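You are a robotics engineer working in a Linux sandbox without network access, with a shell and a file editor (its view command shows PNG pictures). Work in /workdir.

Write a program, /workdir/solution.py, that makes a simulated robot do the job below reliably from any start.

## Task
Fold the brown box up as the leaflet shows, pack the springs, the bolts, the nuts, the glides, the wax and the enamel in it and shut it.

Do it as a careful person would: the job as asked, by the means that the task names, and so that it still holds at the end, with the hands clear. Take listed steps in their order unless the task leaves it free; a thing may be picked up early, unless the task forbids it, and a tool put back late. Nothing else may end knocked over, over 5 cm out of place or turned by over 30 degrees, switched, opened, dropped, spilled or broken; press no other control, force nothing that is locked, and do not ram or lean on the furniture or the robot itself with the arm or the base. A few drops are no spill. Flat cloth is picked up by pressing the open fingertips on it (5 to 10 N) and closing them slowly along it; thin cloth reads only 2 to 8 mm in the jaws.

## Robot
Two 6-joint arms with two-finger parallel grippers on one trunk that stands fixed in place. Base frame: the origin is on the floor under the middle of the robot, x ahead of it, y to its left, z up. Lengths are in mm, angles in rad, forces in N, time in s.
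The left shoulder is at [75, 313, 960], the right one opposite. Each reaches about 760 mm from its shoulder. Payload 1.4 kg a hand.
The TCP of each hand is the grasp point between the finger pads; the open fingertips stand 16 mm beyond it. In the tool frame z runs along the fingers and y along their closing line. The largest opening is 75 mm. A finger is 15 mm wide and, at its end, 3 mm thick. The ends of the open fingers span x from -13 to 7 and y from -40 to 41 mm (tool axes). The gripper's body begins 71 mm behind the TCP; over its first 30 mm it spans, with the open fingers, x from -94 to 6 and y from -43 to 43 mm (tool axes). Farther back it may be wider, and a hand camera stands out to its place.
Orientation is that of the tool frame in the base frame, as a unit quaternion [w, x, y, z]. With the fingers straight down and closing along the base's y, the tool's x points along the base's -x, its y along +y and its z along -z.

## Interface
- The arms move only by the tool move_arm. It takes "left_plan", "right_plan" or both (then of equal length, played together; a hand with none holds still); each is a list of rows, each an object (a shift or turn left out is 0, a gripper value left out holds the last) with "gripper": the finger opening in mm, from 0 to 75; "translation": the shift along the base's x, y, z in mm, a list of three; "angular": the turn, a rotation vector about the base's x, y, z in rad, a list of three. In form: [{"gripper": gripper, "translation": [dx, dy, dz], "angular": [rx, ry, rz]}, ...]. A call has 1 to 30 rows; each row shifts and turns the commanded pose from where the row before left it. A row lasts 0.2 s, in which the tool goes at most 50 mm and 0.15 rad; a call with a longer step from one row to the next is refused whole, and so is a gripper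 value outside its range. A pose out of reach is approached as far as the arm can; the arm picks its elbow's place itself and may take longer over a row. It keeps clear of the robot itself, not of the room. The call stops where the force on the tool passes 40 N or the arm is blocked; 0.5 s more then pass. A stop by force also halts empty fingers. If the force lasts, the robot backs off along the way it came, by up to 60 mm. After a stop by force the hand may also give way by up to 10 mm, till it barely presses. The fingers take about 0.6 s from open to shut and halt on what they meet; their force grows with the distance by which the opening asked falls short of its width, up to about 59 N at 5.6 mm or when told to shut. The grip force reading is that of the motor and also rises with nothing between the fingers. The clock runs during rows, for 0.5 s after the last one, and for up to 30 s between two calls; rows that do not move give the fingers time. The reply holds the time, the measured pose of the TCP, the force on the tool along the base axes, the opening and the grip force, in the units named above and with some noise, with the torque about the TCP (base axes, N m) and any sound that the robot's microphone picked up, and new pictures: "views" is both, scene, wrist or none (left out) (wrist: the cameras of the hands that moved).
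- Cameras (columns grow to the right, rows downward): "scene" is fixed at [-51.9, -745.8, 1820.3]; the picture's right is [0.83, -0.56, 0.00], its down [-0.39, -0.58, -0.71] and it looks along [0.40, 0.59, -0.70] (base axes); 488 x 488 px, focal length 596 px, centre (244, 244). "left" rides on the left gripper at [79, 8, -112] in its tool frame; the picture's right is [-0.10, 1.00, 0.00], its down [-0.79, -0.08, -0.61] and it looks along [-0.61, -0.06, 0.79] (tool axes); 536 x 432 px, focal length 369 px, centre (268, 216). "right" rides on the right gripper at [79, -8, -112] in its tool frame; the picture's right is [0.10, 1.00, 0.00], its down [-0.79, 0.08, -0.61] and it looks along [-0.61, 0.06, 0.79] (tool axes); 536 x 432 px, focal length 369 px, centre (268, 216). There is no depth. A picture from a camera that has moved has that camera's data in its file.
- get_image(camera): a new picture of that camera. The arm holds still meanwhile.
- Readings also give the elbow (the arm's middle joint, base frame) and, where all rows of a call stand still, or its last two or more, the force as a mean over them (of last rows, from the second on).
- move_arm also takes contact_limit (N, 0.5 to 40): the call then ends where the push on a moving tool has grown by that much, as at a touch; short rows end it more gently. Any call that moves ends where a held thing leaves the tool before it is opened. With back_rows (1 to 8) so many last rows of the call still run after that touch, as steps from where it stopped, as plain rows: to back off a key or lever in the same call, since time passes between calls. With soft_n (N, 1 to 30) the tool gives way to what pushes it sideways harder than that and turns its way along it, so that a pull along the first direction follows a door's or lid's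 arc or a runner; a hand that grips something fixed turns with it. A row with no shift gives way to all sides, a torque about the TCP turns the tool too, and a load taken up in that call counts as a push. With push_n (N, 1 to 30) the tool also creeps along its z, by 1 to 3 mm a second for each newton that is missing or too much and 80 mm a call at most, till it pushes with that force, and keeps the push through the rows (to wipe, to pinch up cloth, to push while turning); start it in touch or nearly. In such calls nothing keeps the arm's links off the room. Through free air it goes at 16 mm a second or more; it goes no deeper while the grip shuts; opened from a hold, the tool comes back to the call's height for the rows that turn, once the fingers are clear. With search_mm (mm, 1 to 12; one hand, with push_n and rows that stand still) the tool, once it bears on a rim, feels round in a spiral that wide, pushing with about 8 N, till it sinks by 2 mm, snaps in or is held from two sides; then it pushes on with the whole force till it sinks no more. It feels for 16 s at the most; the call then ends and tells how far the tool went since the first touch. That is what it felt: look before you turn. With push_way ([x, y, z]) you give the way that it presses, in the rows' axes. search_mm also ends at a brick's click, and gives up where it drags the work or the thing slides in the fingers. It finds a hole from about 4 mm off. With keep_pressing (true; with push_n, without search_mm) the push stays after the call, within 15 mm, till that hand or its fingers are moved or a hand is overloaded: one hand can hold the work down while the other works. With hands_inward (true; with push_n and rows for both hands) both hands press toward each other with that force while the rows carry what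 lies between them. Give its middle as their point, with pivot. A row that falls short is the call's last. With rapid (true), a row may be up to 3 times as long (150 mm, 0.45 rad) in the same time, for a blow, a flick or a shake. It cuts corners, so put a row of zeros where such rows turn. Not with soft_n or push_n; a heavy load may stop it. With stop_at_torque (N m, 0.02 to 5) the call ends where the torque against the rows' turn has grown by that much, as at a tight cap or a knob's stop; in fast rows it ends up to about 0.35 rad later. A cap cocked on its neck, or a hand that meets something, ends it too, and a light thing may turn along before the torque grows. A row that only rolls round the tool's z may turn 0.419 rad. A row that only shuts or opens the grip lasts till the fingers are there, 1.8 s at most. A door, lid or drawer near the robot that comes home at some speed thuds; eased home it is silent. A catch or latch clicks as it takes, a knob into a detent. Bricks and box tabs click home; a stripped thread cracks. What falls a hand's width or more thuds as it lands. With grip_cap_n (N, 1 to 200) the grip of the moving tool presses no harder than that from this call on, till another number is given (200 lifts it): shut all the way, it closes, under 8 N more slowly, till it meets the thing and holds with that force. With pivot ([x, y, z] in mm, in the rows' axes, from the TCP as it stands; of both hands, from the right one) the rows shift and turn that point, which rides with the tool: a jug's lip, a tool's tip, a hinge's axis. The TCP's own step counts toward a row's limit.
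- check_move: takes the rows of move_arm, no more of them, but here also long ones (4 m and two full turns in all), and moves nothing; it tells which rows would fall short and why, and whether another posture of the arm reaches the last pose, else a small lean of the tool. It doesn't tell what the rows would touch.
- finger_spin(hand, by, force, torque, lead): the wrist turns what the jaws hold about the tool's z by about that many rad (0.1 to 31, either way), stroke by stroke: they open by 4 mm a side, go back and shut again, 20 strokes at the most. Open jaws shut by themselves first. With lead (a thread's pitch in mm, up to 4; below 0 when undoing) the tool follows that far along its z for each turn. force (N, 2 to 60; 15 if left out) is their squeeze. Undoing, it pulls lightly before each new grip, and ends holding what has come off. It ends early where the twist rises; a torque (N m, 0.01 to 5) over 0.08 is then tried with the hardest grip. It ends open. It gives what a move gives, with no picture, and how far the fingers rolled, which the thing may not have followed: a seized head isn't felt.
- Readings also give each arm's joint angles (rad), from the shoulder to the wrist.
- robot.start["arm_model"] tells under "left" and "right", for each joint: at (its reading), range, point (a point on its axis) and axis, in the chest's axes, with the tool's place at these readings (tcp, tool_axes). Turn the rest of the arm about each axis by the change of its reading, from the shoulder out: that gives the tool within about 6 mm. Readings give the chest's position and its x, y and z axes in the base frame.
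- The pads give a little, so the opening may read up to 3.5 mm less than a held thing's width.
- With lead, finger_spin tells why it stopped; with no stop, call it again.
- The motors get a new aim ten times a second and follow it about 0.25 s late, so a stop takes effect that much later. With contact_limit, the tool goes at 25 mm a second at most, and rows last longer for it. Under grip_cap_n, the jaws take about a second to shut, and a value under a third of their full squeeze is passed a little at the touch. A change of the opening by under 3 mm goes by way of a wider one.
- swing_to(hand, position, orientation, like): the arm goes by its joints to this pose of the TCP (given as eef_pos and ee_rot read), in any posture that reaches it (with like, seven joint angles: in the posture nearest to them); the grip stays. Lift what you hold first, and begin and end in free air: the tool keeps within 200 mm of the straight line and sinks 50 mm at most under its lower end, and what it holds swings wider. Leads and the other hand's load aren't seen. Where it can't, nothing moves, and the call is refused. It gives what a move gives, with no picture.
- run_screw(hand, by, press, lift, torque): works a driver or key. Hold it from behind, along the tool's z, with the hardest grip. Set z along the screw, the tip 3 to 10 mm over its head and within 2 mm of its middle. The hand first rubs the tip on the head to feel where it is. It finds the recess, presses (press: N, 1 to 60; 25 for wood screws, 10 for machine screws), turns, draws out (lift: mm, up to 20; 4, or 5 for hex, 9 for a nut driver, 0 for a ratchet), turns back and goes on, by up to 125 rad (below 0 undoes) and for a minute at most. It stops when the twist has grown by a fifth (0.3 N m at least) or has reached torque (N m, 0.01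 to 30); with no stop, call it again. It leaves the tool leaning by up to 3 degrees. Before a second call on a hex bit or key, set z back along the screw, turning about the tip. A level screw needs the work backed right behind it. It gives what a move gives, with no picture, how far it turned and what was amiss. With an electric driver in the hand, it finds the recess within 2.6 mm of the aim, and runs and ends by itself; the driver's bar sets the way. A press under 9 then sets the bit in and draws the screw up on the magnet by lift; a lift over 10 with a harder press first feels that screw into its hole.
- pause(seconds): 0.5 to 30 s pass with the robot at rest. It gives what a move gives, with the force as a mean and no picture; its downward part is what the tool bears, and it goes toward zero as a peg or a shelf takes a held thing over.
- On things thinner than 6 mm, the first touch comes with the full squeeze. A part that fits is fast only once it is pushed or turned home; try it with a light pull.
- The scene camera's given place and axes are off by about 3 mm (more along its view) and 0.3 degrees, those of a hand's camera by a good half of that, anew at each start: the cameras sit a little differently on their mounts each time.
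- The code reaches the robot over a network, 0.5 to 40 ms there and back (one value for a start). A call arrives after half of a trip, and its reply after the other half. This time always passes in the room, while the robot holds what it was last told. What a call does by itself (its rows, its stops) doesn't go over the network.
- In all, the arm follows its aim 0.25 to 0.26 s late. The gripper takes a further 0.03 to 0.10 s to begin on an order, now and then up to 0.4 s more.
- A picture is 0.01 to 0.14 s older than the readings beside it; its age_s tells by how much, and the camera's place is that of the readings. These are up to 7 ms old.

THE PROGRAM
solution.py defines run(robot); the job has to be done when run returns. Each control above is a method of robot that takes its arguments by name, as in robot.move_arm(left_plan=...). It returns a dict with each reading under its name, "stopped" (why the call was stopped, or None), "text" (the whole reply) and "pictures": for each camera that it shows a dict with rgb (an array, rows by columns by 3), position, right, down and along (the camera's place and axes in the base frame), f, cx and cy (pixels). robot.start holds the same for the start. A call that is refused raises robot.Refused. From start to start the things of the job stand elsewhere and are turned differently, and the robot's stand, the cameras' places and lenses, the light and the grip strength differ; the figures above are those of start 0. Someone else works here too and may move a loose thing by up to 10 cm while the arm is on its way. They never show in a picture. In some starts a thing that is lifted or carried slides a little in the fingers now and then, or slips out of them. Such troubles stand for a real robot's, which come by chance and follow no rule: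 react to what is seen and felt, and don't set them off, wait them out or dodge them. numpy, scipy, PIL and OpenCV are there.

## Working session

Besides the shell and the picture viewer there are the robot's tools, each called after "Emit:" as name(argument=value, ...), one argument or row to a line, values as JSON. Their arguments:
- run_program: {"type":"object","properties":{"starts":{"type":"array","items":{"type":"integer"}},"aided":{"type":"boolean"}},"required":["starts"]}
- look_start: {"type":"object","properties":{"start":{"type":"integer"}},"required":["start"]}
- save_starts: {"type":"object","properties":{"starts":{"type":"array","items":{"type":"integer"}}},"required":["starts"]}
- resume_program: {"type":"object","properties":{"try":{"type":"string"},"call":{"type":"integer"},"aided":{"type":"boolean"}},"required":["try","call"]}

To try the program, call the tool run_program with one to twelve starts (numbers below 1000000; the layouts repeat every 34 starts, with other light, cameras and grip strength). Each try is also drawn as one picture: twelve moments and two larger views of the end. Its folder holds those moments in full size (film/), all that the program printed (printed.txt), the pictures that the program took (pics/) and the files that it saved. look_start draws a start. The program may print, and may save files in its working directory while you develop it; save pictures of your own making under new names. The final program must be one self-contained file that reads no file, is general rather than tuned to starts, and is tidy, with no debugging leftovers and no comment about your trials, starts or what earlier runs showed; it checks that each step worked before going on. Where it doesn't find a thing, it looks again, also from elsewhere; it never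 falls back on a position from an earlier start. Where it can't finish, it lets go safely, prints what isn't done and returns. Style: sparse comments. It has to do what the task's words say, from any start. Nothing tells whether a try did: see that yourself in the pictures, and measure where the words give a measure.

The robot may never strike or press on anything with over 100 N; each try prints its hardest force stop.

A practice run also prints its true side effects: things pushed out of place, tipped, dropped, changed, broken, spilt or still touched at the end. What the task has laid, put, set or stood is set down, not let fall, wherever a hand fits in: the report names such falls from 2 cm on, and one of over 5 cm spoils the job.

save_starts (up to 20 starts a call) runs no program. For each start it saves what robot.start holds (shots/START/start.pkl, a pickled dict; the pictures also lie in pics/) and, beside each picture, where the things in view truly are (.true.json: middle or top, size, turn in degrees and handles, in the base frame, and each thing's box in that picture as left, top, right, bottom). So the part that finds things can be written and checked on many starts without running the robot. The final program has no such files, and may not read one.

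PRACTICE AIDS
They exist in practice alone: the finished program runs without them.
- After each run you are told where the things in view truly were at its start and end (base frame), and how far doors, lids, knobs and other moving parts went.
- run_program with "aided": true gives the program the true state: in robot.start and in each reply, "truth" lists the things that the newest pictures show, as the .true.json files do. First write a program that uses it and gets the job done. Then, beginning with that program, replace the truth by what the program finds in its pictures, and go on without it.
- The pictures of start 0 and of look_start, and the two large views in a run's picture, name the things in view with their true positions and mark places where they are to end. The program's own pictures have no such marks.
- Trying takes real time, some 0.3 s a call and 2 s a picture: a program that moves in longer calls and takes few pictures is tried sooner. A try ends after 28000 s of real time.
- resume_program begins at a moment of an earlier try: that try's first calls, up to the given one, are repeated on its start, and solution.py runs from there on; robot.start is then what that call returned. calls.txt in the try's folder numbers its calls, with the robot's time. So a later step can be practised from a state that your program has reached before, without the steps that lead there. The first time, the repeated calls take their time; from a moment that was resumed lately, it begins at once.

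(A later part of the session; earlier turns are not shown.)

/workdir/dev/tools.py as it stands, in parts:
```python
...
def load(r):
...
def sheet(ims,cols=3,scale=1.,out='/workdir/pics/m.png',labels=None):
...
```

```bash
cd /workdir; ls dev runs; cat dev/kin.py dev/rig1.py dev/cals.py dev/harness.py dev/exp1.py
```

```text
dev:
build.sh
cal_004_start1.pkl
cal_004_start11.pkl
cals.py
exp1.py
exp_cal.py
exp_grip.py
fit0.py
harness.py
kin.py
mont.py
rect.py
rig0.py
rig1.py
rigmod.py
t1.py
t2.py
t3.py
t4.py
t5.py
tools.py
v.py

runs:
002_start11
003_start11
004_start1
004_start11
005_start11
006_start1
007_start1
008_start1
009_start1
010_start1
import numpy as np
import cv2
from scipy.spatial.transform import Rotation as Rot

DOWN = np.diag([-1.0, 1.0, -1.0])
LIMITS = np.array([[-2.58, 3.02], [-1.535, 2.059], [0.035, 3.054], [-1.535, 1.535], [0.035, 3.106], [-2.059, 2.059]])
UPPER, FORE, FORE_BEND, WRIST = 264.0, 252.3, 0.2403, 74.0
TCP_OFF = np.array([44.0, 0.0, 166.4])
SIGN = {'left': 1.0, 'right': -1.0}


def vec(*a):
    return np.array(a, float)


def turn(v):
    return cv2.Rodrigues(np.asarray(v, float))[0]


def log(R):
    return Rot.from_matrix(R).as_rotvec()


def rx(a): return turn([a, 0, 0])
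def ry(a): return turn([0, a, 0])
def rz(a): return turn([0, 0, a])


def quat(q):
    return Rot.from_quat([q[1], q[2], q[3], q[0]]).as_matrix()


def chain(side, q):
    """Joint points, joint axes, TCP and tool axes for six joint angles."""
    s = SIGN[side]
    A = rz(-s * q[0])
    up, out, n = A[:, 2], A[:, 0], A[:, 1]
    p1 = vec(60, 300 * s, 960)
    p2 = p1 + 20 * out
    p3 = p2 + UPPER * (np.sin(q[1]) * out + np.cos(q[1]) * up)
    a = q[1] + q[2] - FORE_BEND
    p4 = p3 + FORE * (np.sin(a) * out + np.cos(a) * up)
    B = A @ ry(q[1] + q[2] + q[3])
    p5 = p4 + WRIST * B[:, 2]
    C = B @ rx(-s * (q[4] - np.pi / 2))
    R = C @ rz(-s * q[5])
    axes = np.array([-s * up, n, n, n, -s * B[:, 0], -s * C[:, 2]])
    return np.array([p1, p2, p3, p4, p5, p5]), axes, p5 + R @ TCP_OFF, R


def fk(side, q):
    return chain(side, q)[2:]


def ik(side, p, R):
    """Joint angles for a tool pose and the margin (rad) to the nearest limit; below 0 it is out of reach."""
    s = SIGN[side]
    w = p - R @ TCP_OFF - vec(60, 300 * s, 960)
    az = np.arctan2(w[1], w[0])
    A = rz(az)
    z = A.T @ R[:, 2]
    pitch = np.arctan2(z[0], z[2]) % (2 * np.pi)
    yaw = -np.arcsin(np.clip(z[1], -1, 1))
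    M = (A @ ry(pitch) @ rx(yaw)).T @ R
    r = np.hypot(w[0], w[1]) - 20 - WRIST * np.sin(pitch)
    h = w[2] - WRIST * np.cos(pitch)
    d = np.hypot(r, h)
    bend = np.arccos(np.clip((d * d - UPPER ** 2 - FORE ** 2) / (2 * UPPER * FORE), -1, 1))
    q2 = np.arctan2(r, h) - np.arctan2(FORE * np.sin(bend), UPPER + FORE * np.cos(bend))
    q3 = bend + FORE_BEND
    q = vec(-s * az, q2, q3, pitch - q2 - q3, np.pi / 2 - s * yaw, -s * np.arctan2(M[1, 0], M[0, 0]))
    margin = min((q - LIMITS[:, 0]).min(), (LIMITS[:, 1] - q).min(), (UPPER + FORE - 6 - d) / 150)
    return q, margin


FLEX = vec(0, 0.03, 0.11, 0.33, 0.53, 0)
PLAY = vec(0, 0.11, 0.15, 0.14, 0.12, 0)
MASSES = vec(1.2, 1.0, 0.45, 0.4, 0.7) * 9.81e-3
TIP = vec(0, 0, 16)
STIFF = vec(200, 240, 280, 18, 16, 10)


def true_pose(side, q, x):
    pts, axes, p, R = chain(side, q)
    cs = np.array([(pts[1] + pts[2]) / 2, (pts[2] + pts[3]) / 2, (pts[3] + pts[4]) / 2, pts[4] + R[:, 2] * 20, pts[4] + R @ vec(5, 0, 70)])
    t = np.zeros(6)
    for j in range(1, 6):
        d = MASSES[j - 1:] @ (cs[j - 1:] - pts[j])
        t[j] = d[0] * axes[j][1] - d[1] * axes[j][0]
    p, R = fk(side, q + np.radians(x[:6] + FLEX * t + PLAY * np.tanh(t / .05)))
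    B = turn(np.radians(x[9:12]))
    o = vec(60, 300 * SIGN[side], 920)
    return B @ (p - o) + o + x[6:9], B @ R


def aim(z, x):
    z = vec(*z) / np.linalg.norm(z)
    x = vec(*x) - z * (z @ x)
    x /= np.linalg.norm(x)
    return np.array([x, np.cross(z, x), z]).T


class Rig:
    def __init__(self, robot):
        self.robot = robot
        self.last = robot.start
        self.cal = {s: np.zeros(18) for s in SIGN}
        self.o, self.F = vec(0, 0, 0), np.eye(3)
        self.cmd = {s: self.read(s) for s in SIGN}
        self.goal = {}
        self.bias = {s: np.zeros(3) for s in SIGN}

    def read(self, s):
        return vec(*self.last[s + '_eef_pos']), quat(self.last[s + '_ee_rot'])

    def q(self, s):
        return np.delete(self.last[s + '_joint angles'], 2)

    def pose(self, s):
        p, R = true_pose(s, self.q(s), self.cal[s])
        return self.F.T @ (p + R @ TIP - self.o), self.F.T @ R

    def force(self, s):
        return self.F.T @ vec(*self.last.get(s + '_mean force', self.last[s + '_contact_force']))

    def to_read(self, s, tip, R, force=None):
        R = self.F @ R
        p = self.F @ (tip + self.bias[s]) + self.o - R @ TIP
        pr, Rr = p.copy(), R
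        for _ in range(3):
            q, m = ik(s, pr, Rr)
            p0, R0 = fk(s, q)
            pt, Rt = true_pose(s, q, self.cal[s])
            pr, Rr = p - (pt - p0), R0 @ Rt.T @ R
        if force is not None:
            pts, axes, _, _ = chain(s, q)
            tau = (np.cross(p + R @ TIP - pts, self.F @ force) * axes).sum(1) / 1000
            p1, R1 = fk(s, q + tau / STIFF)
            pr, Rr = pr + p1 - p0, R1 @ R0.T @ Rr
        return pr, Rr, m

    def go(self, left=None, right=None, step=35, rot=.12, rest=1, views='none', **kw):
        goals = {s: g if isinstance(g, list) else [g] for s, g in (('left', left), ('right', right)) if g is not None}
        plans = {s: [] for s in goals}
        for k in range(max(len(g) for g in goals.values())):
            seg = {}
            for s, g in goals.items():
                w = g[min(k, len(g) - 1)]
                p, R, m = self.to_read(s, vec(*w[0]), w[1], vec(*w[3]) if len(w) > 3 else None)
                if m < 0: print('  REACH', s, w[0], np.degrees(ik(s, p, R)[0]), round(m, 2))
                seg[s] = (p - self.cmd[s][0], log(R @ self.cmd[s][1].T), w[2] if len(w) > 2 else None)
                self.cmd[s] = (p, R)
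                self.goal[s] = (vec(*w[0]), w[1])
            n = int(max(1, *[np.ceil(max(np.linalg.norm(d) / step, np.linalg.norm(a) / rot)) for d, a, _ in seg.values()]))
            for s, (d, a, g) in seg.items():
                row = {'translation': (d / n).tolist(), 'angular': (a / n).tolist()}
                if g is not None: row['gripper'] = float(g)
                plans[s] += [row] * n
        for s in plans: plans[s] += [{}] * rest
        n = len(next(iter(plans.values())))
        for i in range(0, n, 30):
            self.last = self.robot.move_arm(**{s + '_plan': p[i:i + 30] for s, p in plans.items()}, views=views if i + 30 >= n else 'none', **kw)
            short = [k for k in self.last if 'out of reach' in k]
            if self.last['stopped'] or short:
                print('  STOP', self.last['stopped'], [(k, self.last[k]) for k in short])
                for s in plans: self.cmd[s] = self.read(s)
                break
        return self.last

    def settle(self, n=3, tol=.8, **goals):
        for _ in range(n):
            err = {s: self.goal[s][0] - self.pose(s)[0] for s in goals}
            todo = {s: goals[s] for s, e in err.items() if abs(e).max() > tol}
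            if not todo: break
            for s in todo: self.bias[s] = np.clip(self.bias[s] + err[s] * .9, -8, 8)
            self.go(**todo, rest=1)

    def show(self, label, s):
        p, R = self.pose(s)
        g = self.goal.get(s, (p, R))
        print(f'{self.robot.n} {label} {s[0]} at', p, 'err', p - g[0], np.degrees(log(R @ g[1].T)), 'F', self.force(s), 'g', self.last[s + '_grip_width'])


def dev_rig(robot, start):
    rig = Rig(robot)
    rig.cal = {s: vec(*CALS[start][s]) for s in SIGN}
    rig.o = vec(*{1: (410, 52), 11: (360, 102)}[start], 751)
    return rig


def angles(robot, *names):
    T = {t['name'].replace('brown box ', ''): t for t in robot.last_truth}
    b = T.get('brown box')
    return (f"box {b['centre']} y{b['yaw']} t{b['tilt']} " if b else '') + ' '.join(f"{n}={t['now']:.0f}" for n, t in T.items() if 'now' in t and (abs(t['now']) > 0.6 or n in names))


def box_frame(rig):
    b = rig.robot.truth['brown box']
    e = [rig.robot.truth[n] for n in ('lid flap', 'lid') if n in rig.robot.truth]
    rig.o = vec(*b['centre'][:2], 751)
    rig.F = rz(np.radians(b['yaw'] + 180))

CALS = {1: {'left': [0.031, 0.011, -0.32, 3.424, -0.921, 1.688, 14.996, 3.793, -4.885, 0.01, -1.058, -0.005, 0.467, -1.728, -0.174, -0.013, -0.098, 0.023], 'right': [-0.273, -0.248, 0.4, -2.082, -0.521, -0.018, -3.724, 1.153, 3.07, -0.028, -0.698, -0.039, 3.624, -0.29, -3.514, -0.018, 0.134, 0.005]}, 11: {'left': [-0.162, 0.166, 0.117, -1.337, -0.911, -0.907, -1.438, 0.142, -1.036, 0.132, -1.404, 0.026, 1.382, 0.589, 0.779, 0.011, 0.028, -0.007], 'right': [0.168, 0.117, -0.101, 1.529, 1.737, -4.171, 9.408, 6.713, -1.807, -0.079, -1.044, 0.025, 2.994, 1.94, 0.174, 0.085, 0.035, -0.045]}}


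import pickle as _pk


class _Logged:
    def __init__(self, robot):
        self._r = robot
        self.start = robot.start
        self.Refused = robot.Refused
        self._f = open('log.pkl', 'wb')
        self.n = 0
        self.truth = {}
        self._note('start', {}, robot.start)

    def _note(self, name, kw, out):
        o = dict(out)
        o['pictures'] = {c: {**{k: v for k, v in p.items() if k != 'rgb'}, 'png': cv2.imencode('.png', p['rgb'])[1]}
                         for c, p in out.get('pictures', {}).items()}
        self.last_truth = out.get('truth', []) or []
        for t in self.last_truth:
            self.truth[t['name'].replace('brown box ', '')] = t
        _pk.dump((self.n, name, kw, o), self._f)
        self._f.flush()

    def mark(self, label, **data):
        _pk.dump((self.n, 'mark', dict(label=label, **data), {}), self._f)
        self._f.flush()

    def __getattr__(self, name):
        fn = getattr(self._r, name)

        def call(**kw):
            out = fn(**kw)
            self.n += 1
            self._note(name, kw, out)
            return out
        return call


_run = run


def run(robot):
    np.set_printoptions(precision=1, suppress=True, linewidth=200)
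    _run(_Logged(robot))


def fin(p, R, g, side=1):
    return (vec(*p) - R[:, 1] * side * g / 2, R, g)


def run(robot):
    rig = dev_rig(robot, 1)
    Rh = aim((.25, .4, -.9), (-.7, -.7, 0))
    Rl = ry(-.09) @ aim((0, -.0, -1), (0, 1, 0))
    sd = 1 if Rl[0, 1] < 0 else -1
    G = 72; Y = 30
    rig.go(left=fin((-163, Y, 100), aim((0, 0, -1), (-1, 1, 0)), G, sd), right=((60, -70, 100), Rh, 0))
    g = dict(left=fin((-160, Y, 5), Rl, G, sd), right=((70, 10, 8), Rh, 0))
    rig.go(**g); rig.settle(**g)
    rig.go(right=[((70, 10, 3), Rh, 0), ((70, 10, 3), Rh, 0, (0, 0, -16))], step=2, rest=2); rig.show('hold', 'right')
    N = 13
    rig.go(left=[fin((-160, Y, 0), Rl, G, sd) + ((0, 0, -2),)], step=4, rest=1)
    rig.go(left=fin((-154.7, Y, 0), Rl, G, sd) + ((N, 0, -2),), step=3, rest=2, views='wrist'); rig.show('in', 'left'); print('   ', angles(robot))
    for a, N in ((5, 13), (10, 13), (15, 10), (22, 7), (30, 5), (45, 4), (60, 3)):
        r = 53; c, s = np.cos(np.radians(a)), np.sin(np.radians(a))
        rig.go(left=fin((-101.6 - r * c, Y, -1 + r * s - a / 8), Rl, G, sd) + ((N, 0, 0),), step=3, rest=1, views='wrist'); rig.show('arc', 'left'); print('   ', angles(robot))
        if rig.force('left')[0] > -1: break
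    rig.go(left=fin((-162, Y, 40), Rl, G, sd), step=8, rest=2, views='both'); print('  off ', angles(robot))
```

View /workdir/start0/pics/000_scene.png

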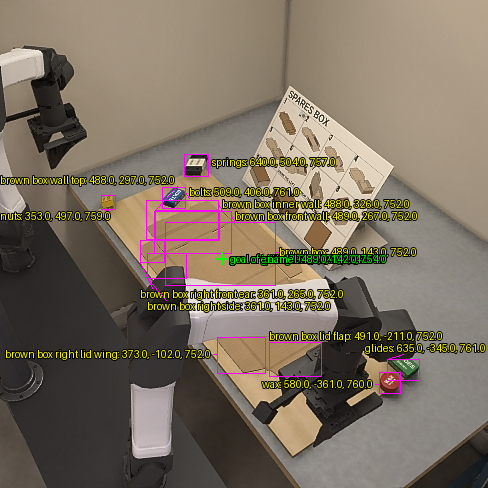

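```bash
cd /workdir; ls pics shots/1 shots/1/pics runs/010_start1 runs/010_start1/film; cat dev/tools.py dev/v.py dev/rect.py dev/fit0.py; cat shots/1/pics/*scene*.true.json | head -c 6000
```

```text
pics:
m.png
s0.png

runs/010_start1:
calls.txt
film
film.png
log.pkl
pics
printed.txt
solution.py

runs/010_start1/film:
00_0s.png
01_6s.png
02_6s.png
03_14s.png
04_14s.png
05_19s.png
06_19s.png
07_24s.png
08_24s.png
09_26s.png
10_26s.png
11_26s.png

shots/1:
pics
start.pkl

shots/1/pics:
000_left.json
000_left.png
000_left.true.json
000_right.json
000_right.png
000_right.true.json
000_scene.json
000_scene.png
000_scene.true.json
import sys,pickle,glob,cv2,numpy as np
sys.path.insert(0,'/workdir/dev')
np.set_printoptions(precision=1,suppress=True,linewidth=200)
def rundir(r):
    r=str(r)
    return sorted(glob.glob(f'/workdir/runs/{r}*'))[-1] if not r.startswith('/') else r
def load(r):
    d=rundir(r) if not glob.glob(f'/workdir/runs/{r}') else f'/workdir/runs/{r}'
    f=open(d+'/log.pkl','rb');out=[]
    while True:
        try: n,name,kw,o=pickle.load(f)
        except EOFError: break
        for p in o.get('pictures',{}).values(): p['rgb']=cv2.imdecode(p.pop('png'),1)
        out.append((n,name,kw,o))
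    return out
def sheet(ims,cols=3,scale=1.,out='/workdir/pics/m.png',labels=None):
    ims=[cv2.resize(i,None,fx=scale,fy=scale,interpolation=cv2.INTER_AREA if scale<1 else cv2.INTER_CUBIC) for i in ims]
    h=max(i.shape[0] for i in ims);w=max(i.shape[1] for i in ims)
    W=np.zeros((h*((len(ims)+cols-1)//cols),w*cols,3),np.uint8)
    for k,i in enumerate(ims):
        if i.ndim==2: i=np.dstack([i]*3)
        i=np.ascontiguousarray(i)
        if labels: cv2.putText(i,str(labels[k]),(3,14),0,.5,(255,255,0),1,cv2.LINE_AA)
        W[(k//cols)*h:(k//cols)*h+i.shape[0],(k%cols)*w:(k%cols)*w+i.shape[1]]=i
    cv2.imwrite(out,W[...,::-1])
from tools import *
run,cam,cols,scale=sys.argv[1],sys.argv[2],int(sys.argv[3]),float(sys.argv[4])
L=load(run);want=[int(a) for a in sys.argv[5:]]
S=[(f'{n}{c[0]}',p['rgb']) for n,_,_,o in L[1:] for c,p in o.get('pictures',{}).items() if c[0] in cam and (not want or n in want)]
print([l for l,_ in S]);sheet([i for _,i in S],cols,scale,labels=[l for l,_ in S])
import numpy as np, cv2, pickle, json
def truth(i):
    T={}
    for c in ['scene','left','right']:
        for t in json.load(open(f'/workdir/shots/{i}/pics/000_{c}.true.json'))['things']: T[t['name']]=t
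    return T
def proj(p,P):
    d=P-np.array(p['position']);z=d@np.array(p['along'])
    return np.stack([p['cx']+p['f']*(d@np.array(p['right']))/z,p['cy']+p['f']*(d@np.array(p['down']))/z],-1)
def rectify(p,c,yaw,z,xr,yr,s):
    ys=np.arange(yr[1],yr[0],-1/s);xs=np.arange(xr[1],xr[0],-1/s)
    Y,X=np.meshgrid(ys,xs)
    ca,sa=np.cos(yaw),np.sin(yaw)
    P=np.stack([c[0]+ca*X-sa*Y,c[1]+sa*X+ca*Y,np.full_like(X,z)],-1)
    uv=(proj(p,P)-.5).astype(np.float32)
    return cv2.remap(p['rgb'],uv[...,0],uv[...,1],cv2.INTER_CUBIC)
from kin import *
BOARD_Z, CARD_Z = 751.0, 754.0
HALF = [(0,206.3),(38,206.3),None,(75,206.3),(96.8,206.3),(97.8,156),None,(104,153.1),(142.3,153.1),(152.8,132),(152.8,95),None,(154.7,92),(154.7,-92),None,(152.8,-95),(152.8,-132),(142.3,-153.1),(104,-153.1),None,
        (100,-157.8),(108,-163),(122.8,-176.5),(142.4,-204),(142.3,-310),(97,-325.8),None,(92,-333),(81,-378),(0,-378)]
CREASES = [((101.6,-90),(101.6,90)),((97,-160),(97,-320)),((0,96.3),(97,96.3)),((0,-96.6),(97,-96.6)),((0,-149.7),(95,-149.7)),((0,-332.3),(88,-332.3)),((106,93.3),(150,93.3)),((106,-93.3),(150,-93.3)),((0,153.5),(95,153.5))]
def model(step=8):
    S=[]
    def add(a,b,z,kind,i):
        a,b=vec(*a),vec(*b);L=np.linalg.norm(b-a);n=max(1,int(L/step));t=(b-a)/L
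        for u in (np.arange(n)+.5)/n:
            p=a+(b-a)*u
            for m in (1,-1): S.append((m*p[0],p[1],z,m*t[0],t[1],0,-m*t[1],t[0],0,kind,i))
    i=0
    for a,b in zip(HALF[:-1],HALF[1:]):
        if a and b: add(a,b,CARD_Z,0,i);i+=1
    for a,b in CREASES: add(a,b,CARD_Z,1,i);i+=1
    bd=[(0,347.3),(170,347.3),(170,-511.6),(0,-511.6)]
    for a,b in zip(bd[:-1],bd[1:]): add(a,b,BOARD_Z,2,i);i+=1
    S=np.array(S);return S[:,:3],S[:,3:6],S[:,6:9],S[:,9].astype(int),S[:,10].astype(int)
def campose(p): return vec(*p['position']),np.array([p['right'],p['down'],p['along']]).T
def project(p,c,R,P):
    d=(P-c)@R;z=np.maximum(d[...,2],1e-3)
    return np.stack([p['cx']-.5+p['f']*d[...,0]/z,p['cy']-.5+p['f']*d[...,1]/z],-1),d[...,2]
def planes(rgb):
    f=np.log(rgb.astype(np.float32)+8)
    lum=f.mean(2);yel=f[...,0]*.5+f[...,1]*.5-f[...,2]
    dark=cv2.morphologyEx((rgb.max(2)<85).astype(np.uint8),cv2.MORPH_OPEN,np.ones((7,7)))
    dark=cv2.dilate(dark,np.ones((9,9)))
    return np.dstack([lum,yel,dark.astype(np.float32)])
from scipy.ndimage import gaussian_filter1d as g1
def responses(p,img,c,R,P,T,N,K,half):
    uv,z=project(p,c,R,P)
    t=project(p,c,R,P+T)[0]-uv;t/=np.linalg.norm(t,axis=1)[:,None]+1e-9
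    n=np.c_[-t[:,1],t[:,0]];sc=((project(p,c,R,P+N)[0]-uv)*n).sum(1);n*=np.sign(sc)[:,None];sc=abs(sc)
    h,w=img.shape[:2]
    ok=np.flatnonzero((z>40)&(uv[:,0]>2)&(uv[:,0]<w-3)&(uv[:,1]>2)&(uv[:,1]<h-3)&(sc>.3))
    uv,t,n,sc,K=uv[ok],t[ok],n[ok],sc[ok],K[ok]
    pad=10;o=np.arange(-half-pad,half+pad+1)
    pr=0
    for a in (-4,-2,0,2,4):
        g=(uv[:,None]+o[None,:,None]*n[:,None]+a*t[:,None]).astype(np.float32)
        pr=pr+cv2.remap(img,g[...,0],g[...,1],cv2.INTER_LINEAR,borderMode=cv2.BORDER_CONSTANT,borderValue=(4,0,1))/5
    bad=g1(pr[...,2],1.5,1)>.02
    r=np.zeros(pr.shape[:2])
    r[K==0]=g1(pr[K==0,:,0],1.1,1,order=1)/.03
    r[K==2]=-g1(pr[K==2,:,1],1.2,1,order=1)/.06
    for s in (1.2,1.8,2.7,4):
        m=(K==1)&(np.argmin(abs(np.log(sc[:,None]*1.8/vec(1.2,1.8,2.7,4))),1)==[1.2,1.8,2.7,4].index(s))
        if m.any(): r[m]=g1(pr[m,:,0]-pr[m,:,0].mean(1,keepdims=True),s,1,order=2)*s*s/.025
    r[bad]=0
    return ok,uv,n,r[:,pad:-pad],sc
def fit(p,c,R,M,wide=45):
    P,T,N,K,I=M;img=planes(p['rgb'])
    c0,R0=c.copy(),R.copy()
    if wide:
        best=[]
        for roll in np.radians([-4.5,-3,-1.5,0,1.5,3,4.5]):
            R1=R@rz(roll)
            ok,uv,n,r,sc=responses(p,img,c,R1,P,T,N,K,int(wide*1.9))
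            r=g1(np.clip(r,0,1),2,1);r-=r.mean(1,keepdims=True)
            x=(uv-[p['cx'],p['cy']])/p['f']
            Ja=n[:,0]*x[:,0]*x[:,1]+n[:,1]*(1+x[:,1]**2);Jb=-n[:,0]*(1+x[:,0]**2)-n[:,1]*x[:,0]*x[:,1]
            g=np.arange(-wide,wide+1,2.);A,B=[a.ravel() for a in np.meshgrid(g,g)]
            idx=np.clip(np.rint(A[:,None]*Ja+B[:,None]*Jb).astype(int)+r.shape[1]//2,0,r.shape[1]-1)
            s=r[np.arange(len(r))[None],idx].sum(1);k=s.argmax()
            best.append((s[k],R1@turn([A[k]/p['f'],B[k]/p['f'],0])))
        R=max(best,key=lambda b:b[0])[1]
    for half in (12,9,7,5,4,3,3,3):
        ok,uv,n,r,sc=responses(p,img,c,R,P,T,N,K,half)
        o=np.arange(-half,half+1);k=(np.minimum(r,2+.01*r)*np.exp(-.5*(o/half)**2)).argmax(1);a=np.arange(len(r))
        good=(k>0)&(k<2*half)&(r[a,k]>.3);k=np.clip(k,1,2*half-1)
        den=r[a,k-1]-2*r[a,k]+r[a,k+1]
        e=o[k]+np.clip(.5*(r[a,k-1]-r[a,k+1])/np.minimum(den,-1e-6),-1,1)
        J=np.zeros((len(r),6))
        for j in range(6):
            d=np.zeros(6);d[j]=1
            J[:,j]=((project(p,c+d[:3],turn(d[3:]*.003)@R,P[ok])[0]-uv)*n).sum(1)
        w0=good*np.clip(r[a,k],0,1);x=np.zeros(6)
        pri=vec(*[1/15**2]*3,*[1/30**2]*3);x0=np.r_[c0-c,log(R0@R.T)/.003]
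        for it in range(5):
            w=w0/(1+((e-J@x)/(half/4))**2)
            H=J.T@(J*w[:,None]);x=np.linalg.solve(H+np.diag(pri),J.T@(w*e)+pri*x0)
        c=c+x[:3];R=turn(x[3:]*.003)@R
    e=e-J@x
    return dict(c=c,R=R,H=H,ok=ok,e=e,w=w,sc=sc,uv=uv,n=n,inl=int((good&(abs(e)<1.2)).sum()),vis=int((abs(r).max(1)>0).sum()))
{"time_s": 0.0, "things": [{"name": "brown box", "centre": [410.0, 52.0, 752.0], "size": [203.0, 193.0, 3.0], "yaw": -180.0, "tilt": 0, "foot_top_z": [751.0, 754.0], "box": [171, 238, 274, 308]}, {"name": "springs", "centre": [481.0, 409.0, 758.0], "size": [100.0, 49.0, 16.0], "yaw": 53.0, "tilt": 10, "foot_top_z": [740.0, 776.0], "box": [67, 304, 109, 325]}, {"name": "brown box inside", "top": [410.0, 50.0, 754.0], "size": [176.0, 156.0], "yaw": -180.0}, {"name": "bolts", "centre": [496.0, 303.0, 761.0], "size": [60.0, 36.0, 20.0], "yaw": -168.0, "tilt": 0, "foot_top_z": [751.0, 771.0], "box": [108, 275, 135, 302]}, {"name": "nuts", "centre": [306.0, 376.0, 760.0], "size": [42.0, 32.0, 19.0], "yaw": -105.0, "tilt": 0, "foot_top_z": [751.0, 770.0], "box": [122, 357, 142, 376]}, {"name": "glides", "centre": [439.0, -501.0, 750.0], "size": [56.0, 36.0, 20.0], "yaw": 39.0, "tilt": 0, "foot_top_z": [740.0, 760.0], "box": [371, 148, 395, 167]}, {"name": "wax", "centre": [327.0, -497.0, 749.0], "size": [40.0, 40.0, 19.0], "yaw": 58.0, "tilt": 0, "foot_top_z": [740.0, 759.0], "box": [399, 181, 415, 197]}, {"name": "enamel", "centre": [229.0, -350.0, 756.0], "size": [34.0, 34.0, 19.0], "yaw": 42.0, "tilt": 29, "foot_top_z": [736.0, 776.0], "box": [379, 237, 393, 250]}, {"name": "brown box right side", "centre": [282.0, 52.0, 752.0], "moves": "turns", "axis": [0.0, 1.0, 0.0], "pivot": [308.0, 52.0, 752.0], "now": 0.0, "shut_open": [90.0, 0.0], "box": [222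, 279, 284, 334]}, {"name": "brown box right front ear", "centre": [282.0, 174.0, 752.0], "handles": [[286.0, 197.0, 752.0]], "moves": "turns", "axis": [1.0, 0.0, 0.0], "pivot": [281.0, 145.0, 752.0], "now": -0.0, "shut_open": [90.0, 0.0]}, {"name": "brown box right back ear", "centre": [282.0, -71.0, 752.0], "handles": [[286.0, -93.0, 752.0]], "moves": "turns", "axis": [-1.0, 0.0, 0.0], "pivot": [281.0, -41.0, 752.0], "now": 0.0, "shut_open": [90.0, 0.0], "box": [274, 268, 301, 295]}, {"name": "brown box front wall", "centre": [410.0, 175.0, 752.0], "moves": "turns", "axis": [1.0, 0.0, 0.0], "pivot": [410.0, 148.0, 752.0], "now": -0.0, "shut_open": [90.0, 0.0], "box": [153, 254, 196, 323]}, {"name": "brown box lid flap", "centre": [410.0, -303.0, 752.0], "handles": [[410.0, -318.0, 752.0]], "moves": "turns", "axis": [-1.0, 0.0, 0.0], "pivot": [410.0, -281.0, 752.0], "now": 0.0, "shut_open": [90.0, 0.0], "box": [307, 173, 356, 230]}, {"name": "brown box wall top", "centre": [410.0, 205.0, 752.0], "moves": "turns", "axis": [1.0, 0.0, 0.0], "pivot": [410.0, 201.0, 752.0], "now": 0.0, "shut_open": [90.0, 0.0], "box": [152, 265, 190, 327]}, {"name": "brown box inner wall", "centre": [410.0, 234.0, 752.0], "handles": [[410.0, 253.0, 752.0]], "moves": "turns", "axis": [1.0, 0.0, 0.0], "pivot": [410.0, 208.0, 752.0], "now": 0.0, "shut_open": [90.0, 0.0], "box": [135, 266, 189, 339]}, {"name": "packing board", "centre": [410.0, -30.0, 745.0], "size": [860.0, 340.0, 11.0], "yaw": -90.0, "tilt": 0, "foot_top_z": [740.0, 751.0], "box": [75, 128, 415, 395]}]}
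```

```bash
cd /workdir; python3 -c "
import sys;sys.path.insert(0,'dev')
from tools import *
ims=[pickle.load(open(f'shots/{i}/start.pkl','rb'))['pictures']['scene']['rgb'] for i in (1,5,11,14)]
sheet(ims,2,1.3)
"; cat runs/010_start1/printed.txt; cat runs/010_start1/calls.txt | head -30
```

```text
5 hold r at [66.3  6.9 -1.1] err [-3.7 -3.1 -4.1] [-0.6  1.1  0.2] F [-2.7 -4.5 27.1] g 0.1
7 in l at [-111.5   32.8    4.6] err [7.4 2.8 1.4] [ 0.2 -0.8 -1.2] F [-11.    3.5   0.5] g 72.8
    box [412.0, 53.0, 752.0] y180.0 t0 
8 arc l at [-109.3   32.8    6.5] err [9.2 2.8 0.3] [ 0.2 -0.8 -1.2] F [-9.7  1.8 -2. ] g 72.8
    box [414.0, 54.0, 752.0] y180.0 t0 right side=2
9 arc l at [-107.6   33.3   10.2] err [10.4  3.3  0.1] [ 0.3 -1.1 -1.5] F [-3.9 -2.4 -3.2] g 72.8
    box [415.0, 54.0, 752.0] y180.0 t0 right side=6
10 arc l at [-108.    32.7   13.1] err [ 8.9  2.7 -0.9] [ 0.5 -1.  -1.6] F [-5.2 -0.4 -4.9] g 72.5
    box [416.0, 54.0, 752.0] y180.0 t0 right side=9
11 arc l at [-90.8  25.3  21.4] err [24.1 -4.7  2. ] [-0.8 -5.1 -1.7] F [ 0.5 -1.2 -2.4] g 72.1
    box [416.0, 54.0, 752.0] y180.0 t0 
  off  box [416.0, 54.0, 752.0] y180.0 t0 
1 3.9 s move_arm
2 6.1 s move_arm
3 7.1 s move_arm
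4 8.0 s move_arm
5 13.6 s move_arm
6 14.7 s move_arm
7 19.1 s move_arm
8 20.3 s move_arm
9 21.4 s move_arm
10 22.8 s move_arm
11 24.2 s move_arm
12 26.2 s move_arm
```

View /workdir/pics/m.png

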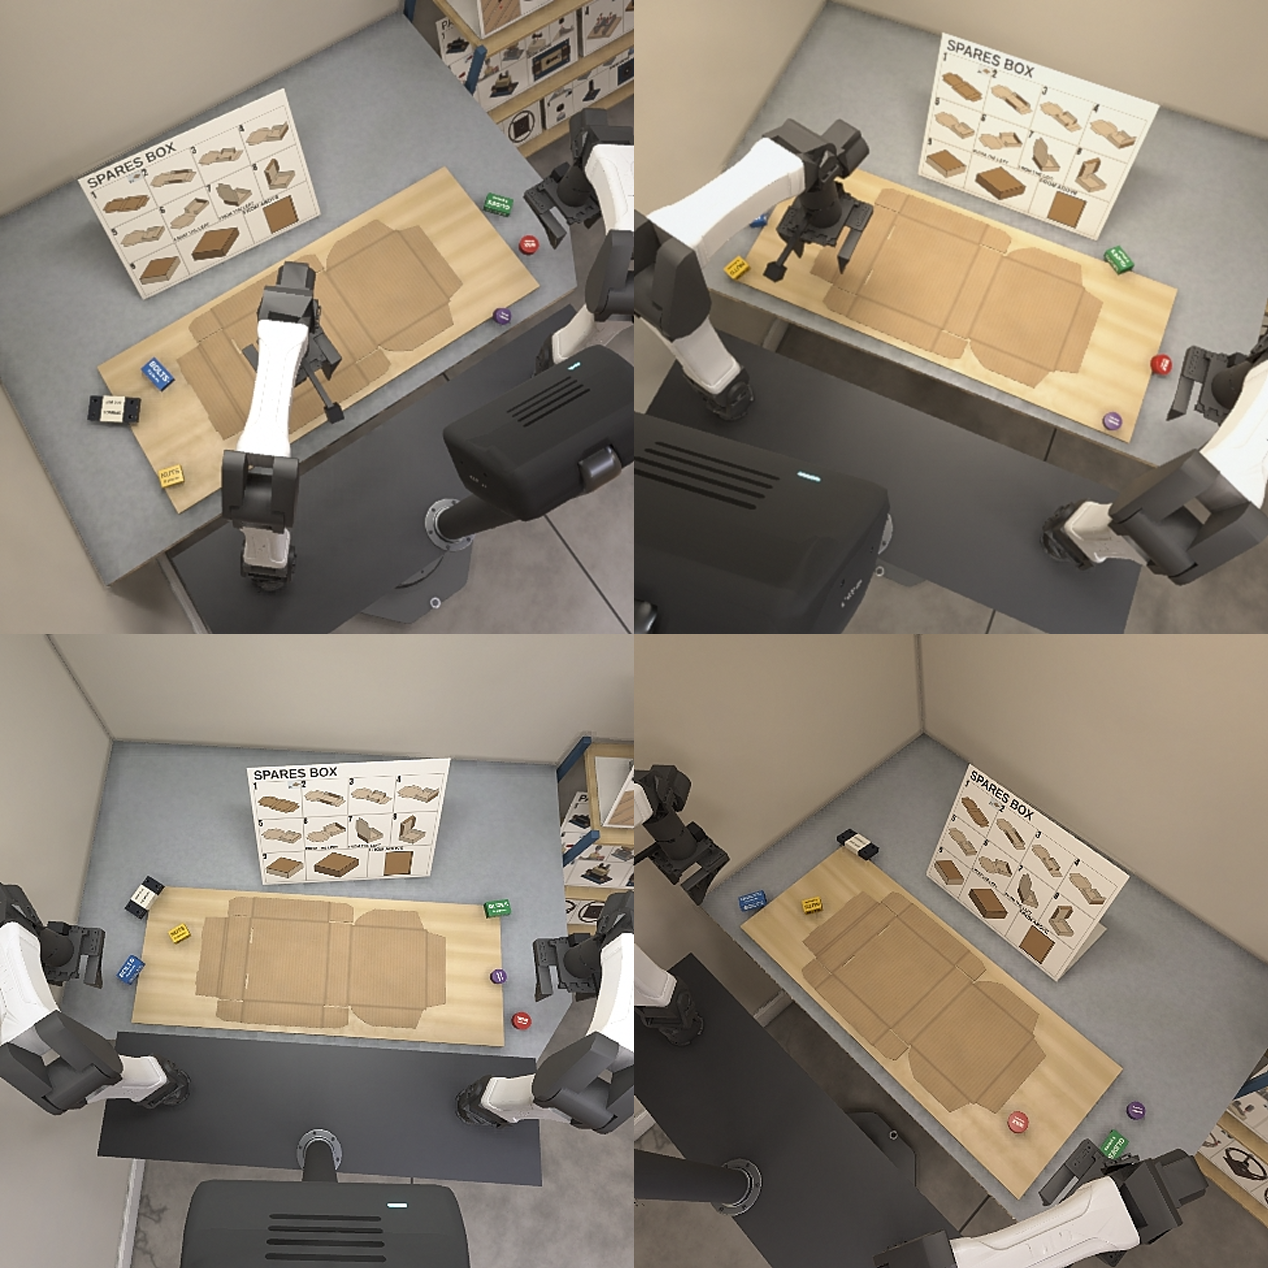

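```bash
cd /workdir; ls runs/002_start11 runs/002_start11/pics runs/003_start11/pics | head -80; cat runs/002_start11/solution.py | head -60
```

```text
runs/002_start11:
calls.txt
film
film.png
pics
printed.txt
solution.py

runs/002_start11/pics:
000_left.json
000_left.png
000_right.json
000_right.png
000_scene.json
000_scene.png
001_left.json
001_left.png
001_scene.json
001_scene.png
002_left.json
002_left.png
003_left.json
003_left.png
004_left.json
004_left.png
005_left.json
005_left.png
007_left.json
007_left.png
008_left.json
008_left.png
009_left.json
009_left.png
009_scene.json
009_scene.png
010_left.json
010_left.png
010_scene.json
010_scene.png
011_right.json
011_right.png
011_scene.json
011_scene.png

runs/003_start11/pics:
000_left.json
000_left.png
000_right.json
000_right.png
000_scene.json
000_scene.png
001_left.json
001_left.png
002_left.json
002_left.png
004_left.json
004_left.png
011_right.json
011_right.png
013_right.json
013_right.png
014_right.json
014_right.png
015_right.json
015_right.png
016_right.json
016_right.png
026_right.json
026_right.png
026_scene.json
026_scene.png
import numpy as np, pickle
from scipy.spatial.transform import Rotation as Rot

def quat2R(q): return Rot.from_quat([q[1],q[2],q[3],q[0]]).as_matrix()
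DOWN=np.diag([-1.,1,-1])
def rv(v): return Rot.from_rotvec(v).as_matrix()

class Arm:
    def __init__(s,robot,name):
        s.r=robot;s.n=name
        s.p=np.array(robot.start[name+'_eef_pos']);s.R=quat2R(robot.start[name+'_ee_rot'])
    def go(s,p,R,g=None,views='none',**kw):
        p=np.array(p,float)
        d=p-s.p;w=Rot.from_matrix(R@s.R.T).as_rotvec()
        n=int(max(1,np.ceil(np.linalg.norm(d)/35),np.ceil(np.linalg.norm(w)/.12)))
        row={'translation':list(d/n),'angular':list(w/n)}
        if g is not None: row['gripper']=g
        out=s.r.move_arm(**{s.n+'_plan':[row]*n+[{}]*2},views=views,**kw)
        s.p=p;s.R=R
        print(s.n,'cmd',p,'got',out[s.n+'_eef_pos'],'rot err',np.degrees(Rot.from_matrix(quat2R(out[s.n+'_ee_rot'])@R.T).as_rotvec()).round(1),out['stopped'])
        return out

def run(robot):
    T={t['name']:t for t in robot.start['truth']} if isinstance(robot.start['truth'],list) else None
    c=np.array(T['brown box']['centre'])
    L=Arm(robot,'left');R=Arm(robot,'right')
    o=L.go(c+[60,0,250],rv([0,-.5,0])@DOWN,views='both')
    print(o['text']);print(o.keys())
    for y in (60,-40,-140,-220):
        L.go(c+[180,y,200],rv([0,-.5,0])@DOWN,views='wrist')
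    L.go(c+[0,0,250],DOWN,views='wrist')
    L.go(c+[-50,100,200],rv([0,-.3,0])@DOWN,views='wrist')
    L.go(c+[0,100,120],rv([0,-.0,0])@DOWN,views='both')
    L.go(c+[0,100,120],rv([0,-.0,0])@DOWN,g=0,views='both')
    R.go(c+[0,-250,200],DOWN,views='both')
    print(robot.check_move(left_plan=[{'translation':[600,0,0]}]))
```

```bash
cd /workdir; python3 -c "
import sys;sys.path.insert(0,'dev')
from tools import *
ims=[cv2.imread(f'runs/002_start11/pics/{i:03d}_left.png')[::-1,::-1,::-1] for i in (2,3,4,5)]
sheet(ims,2,1.5)
"
```

```text
(no output)
```

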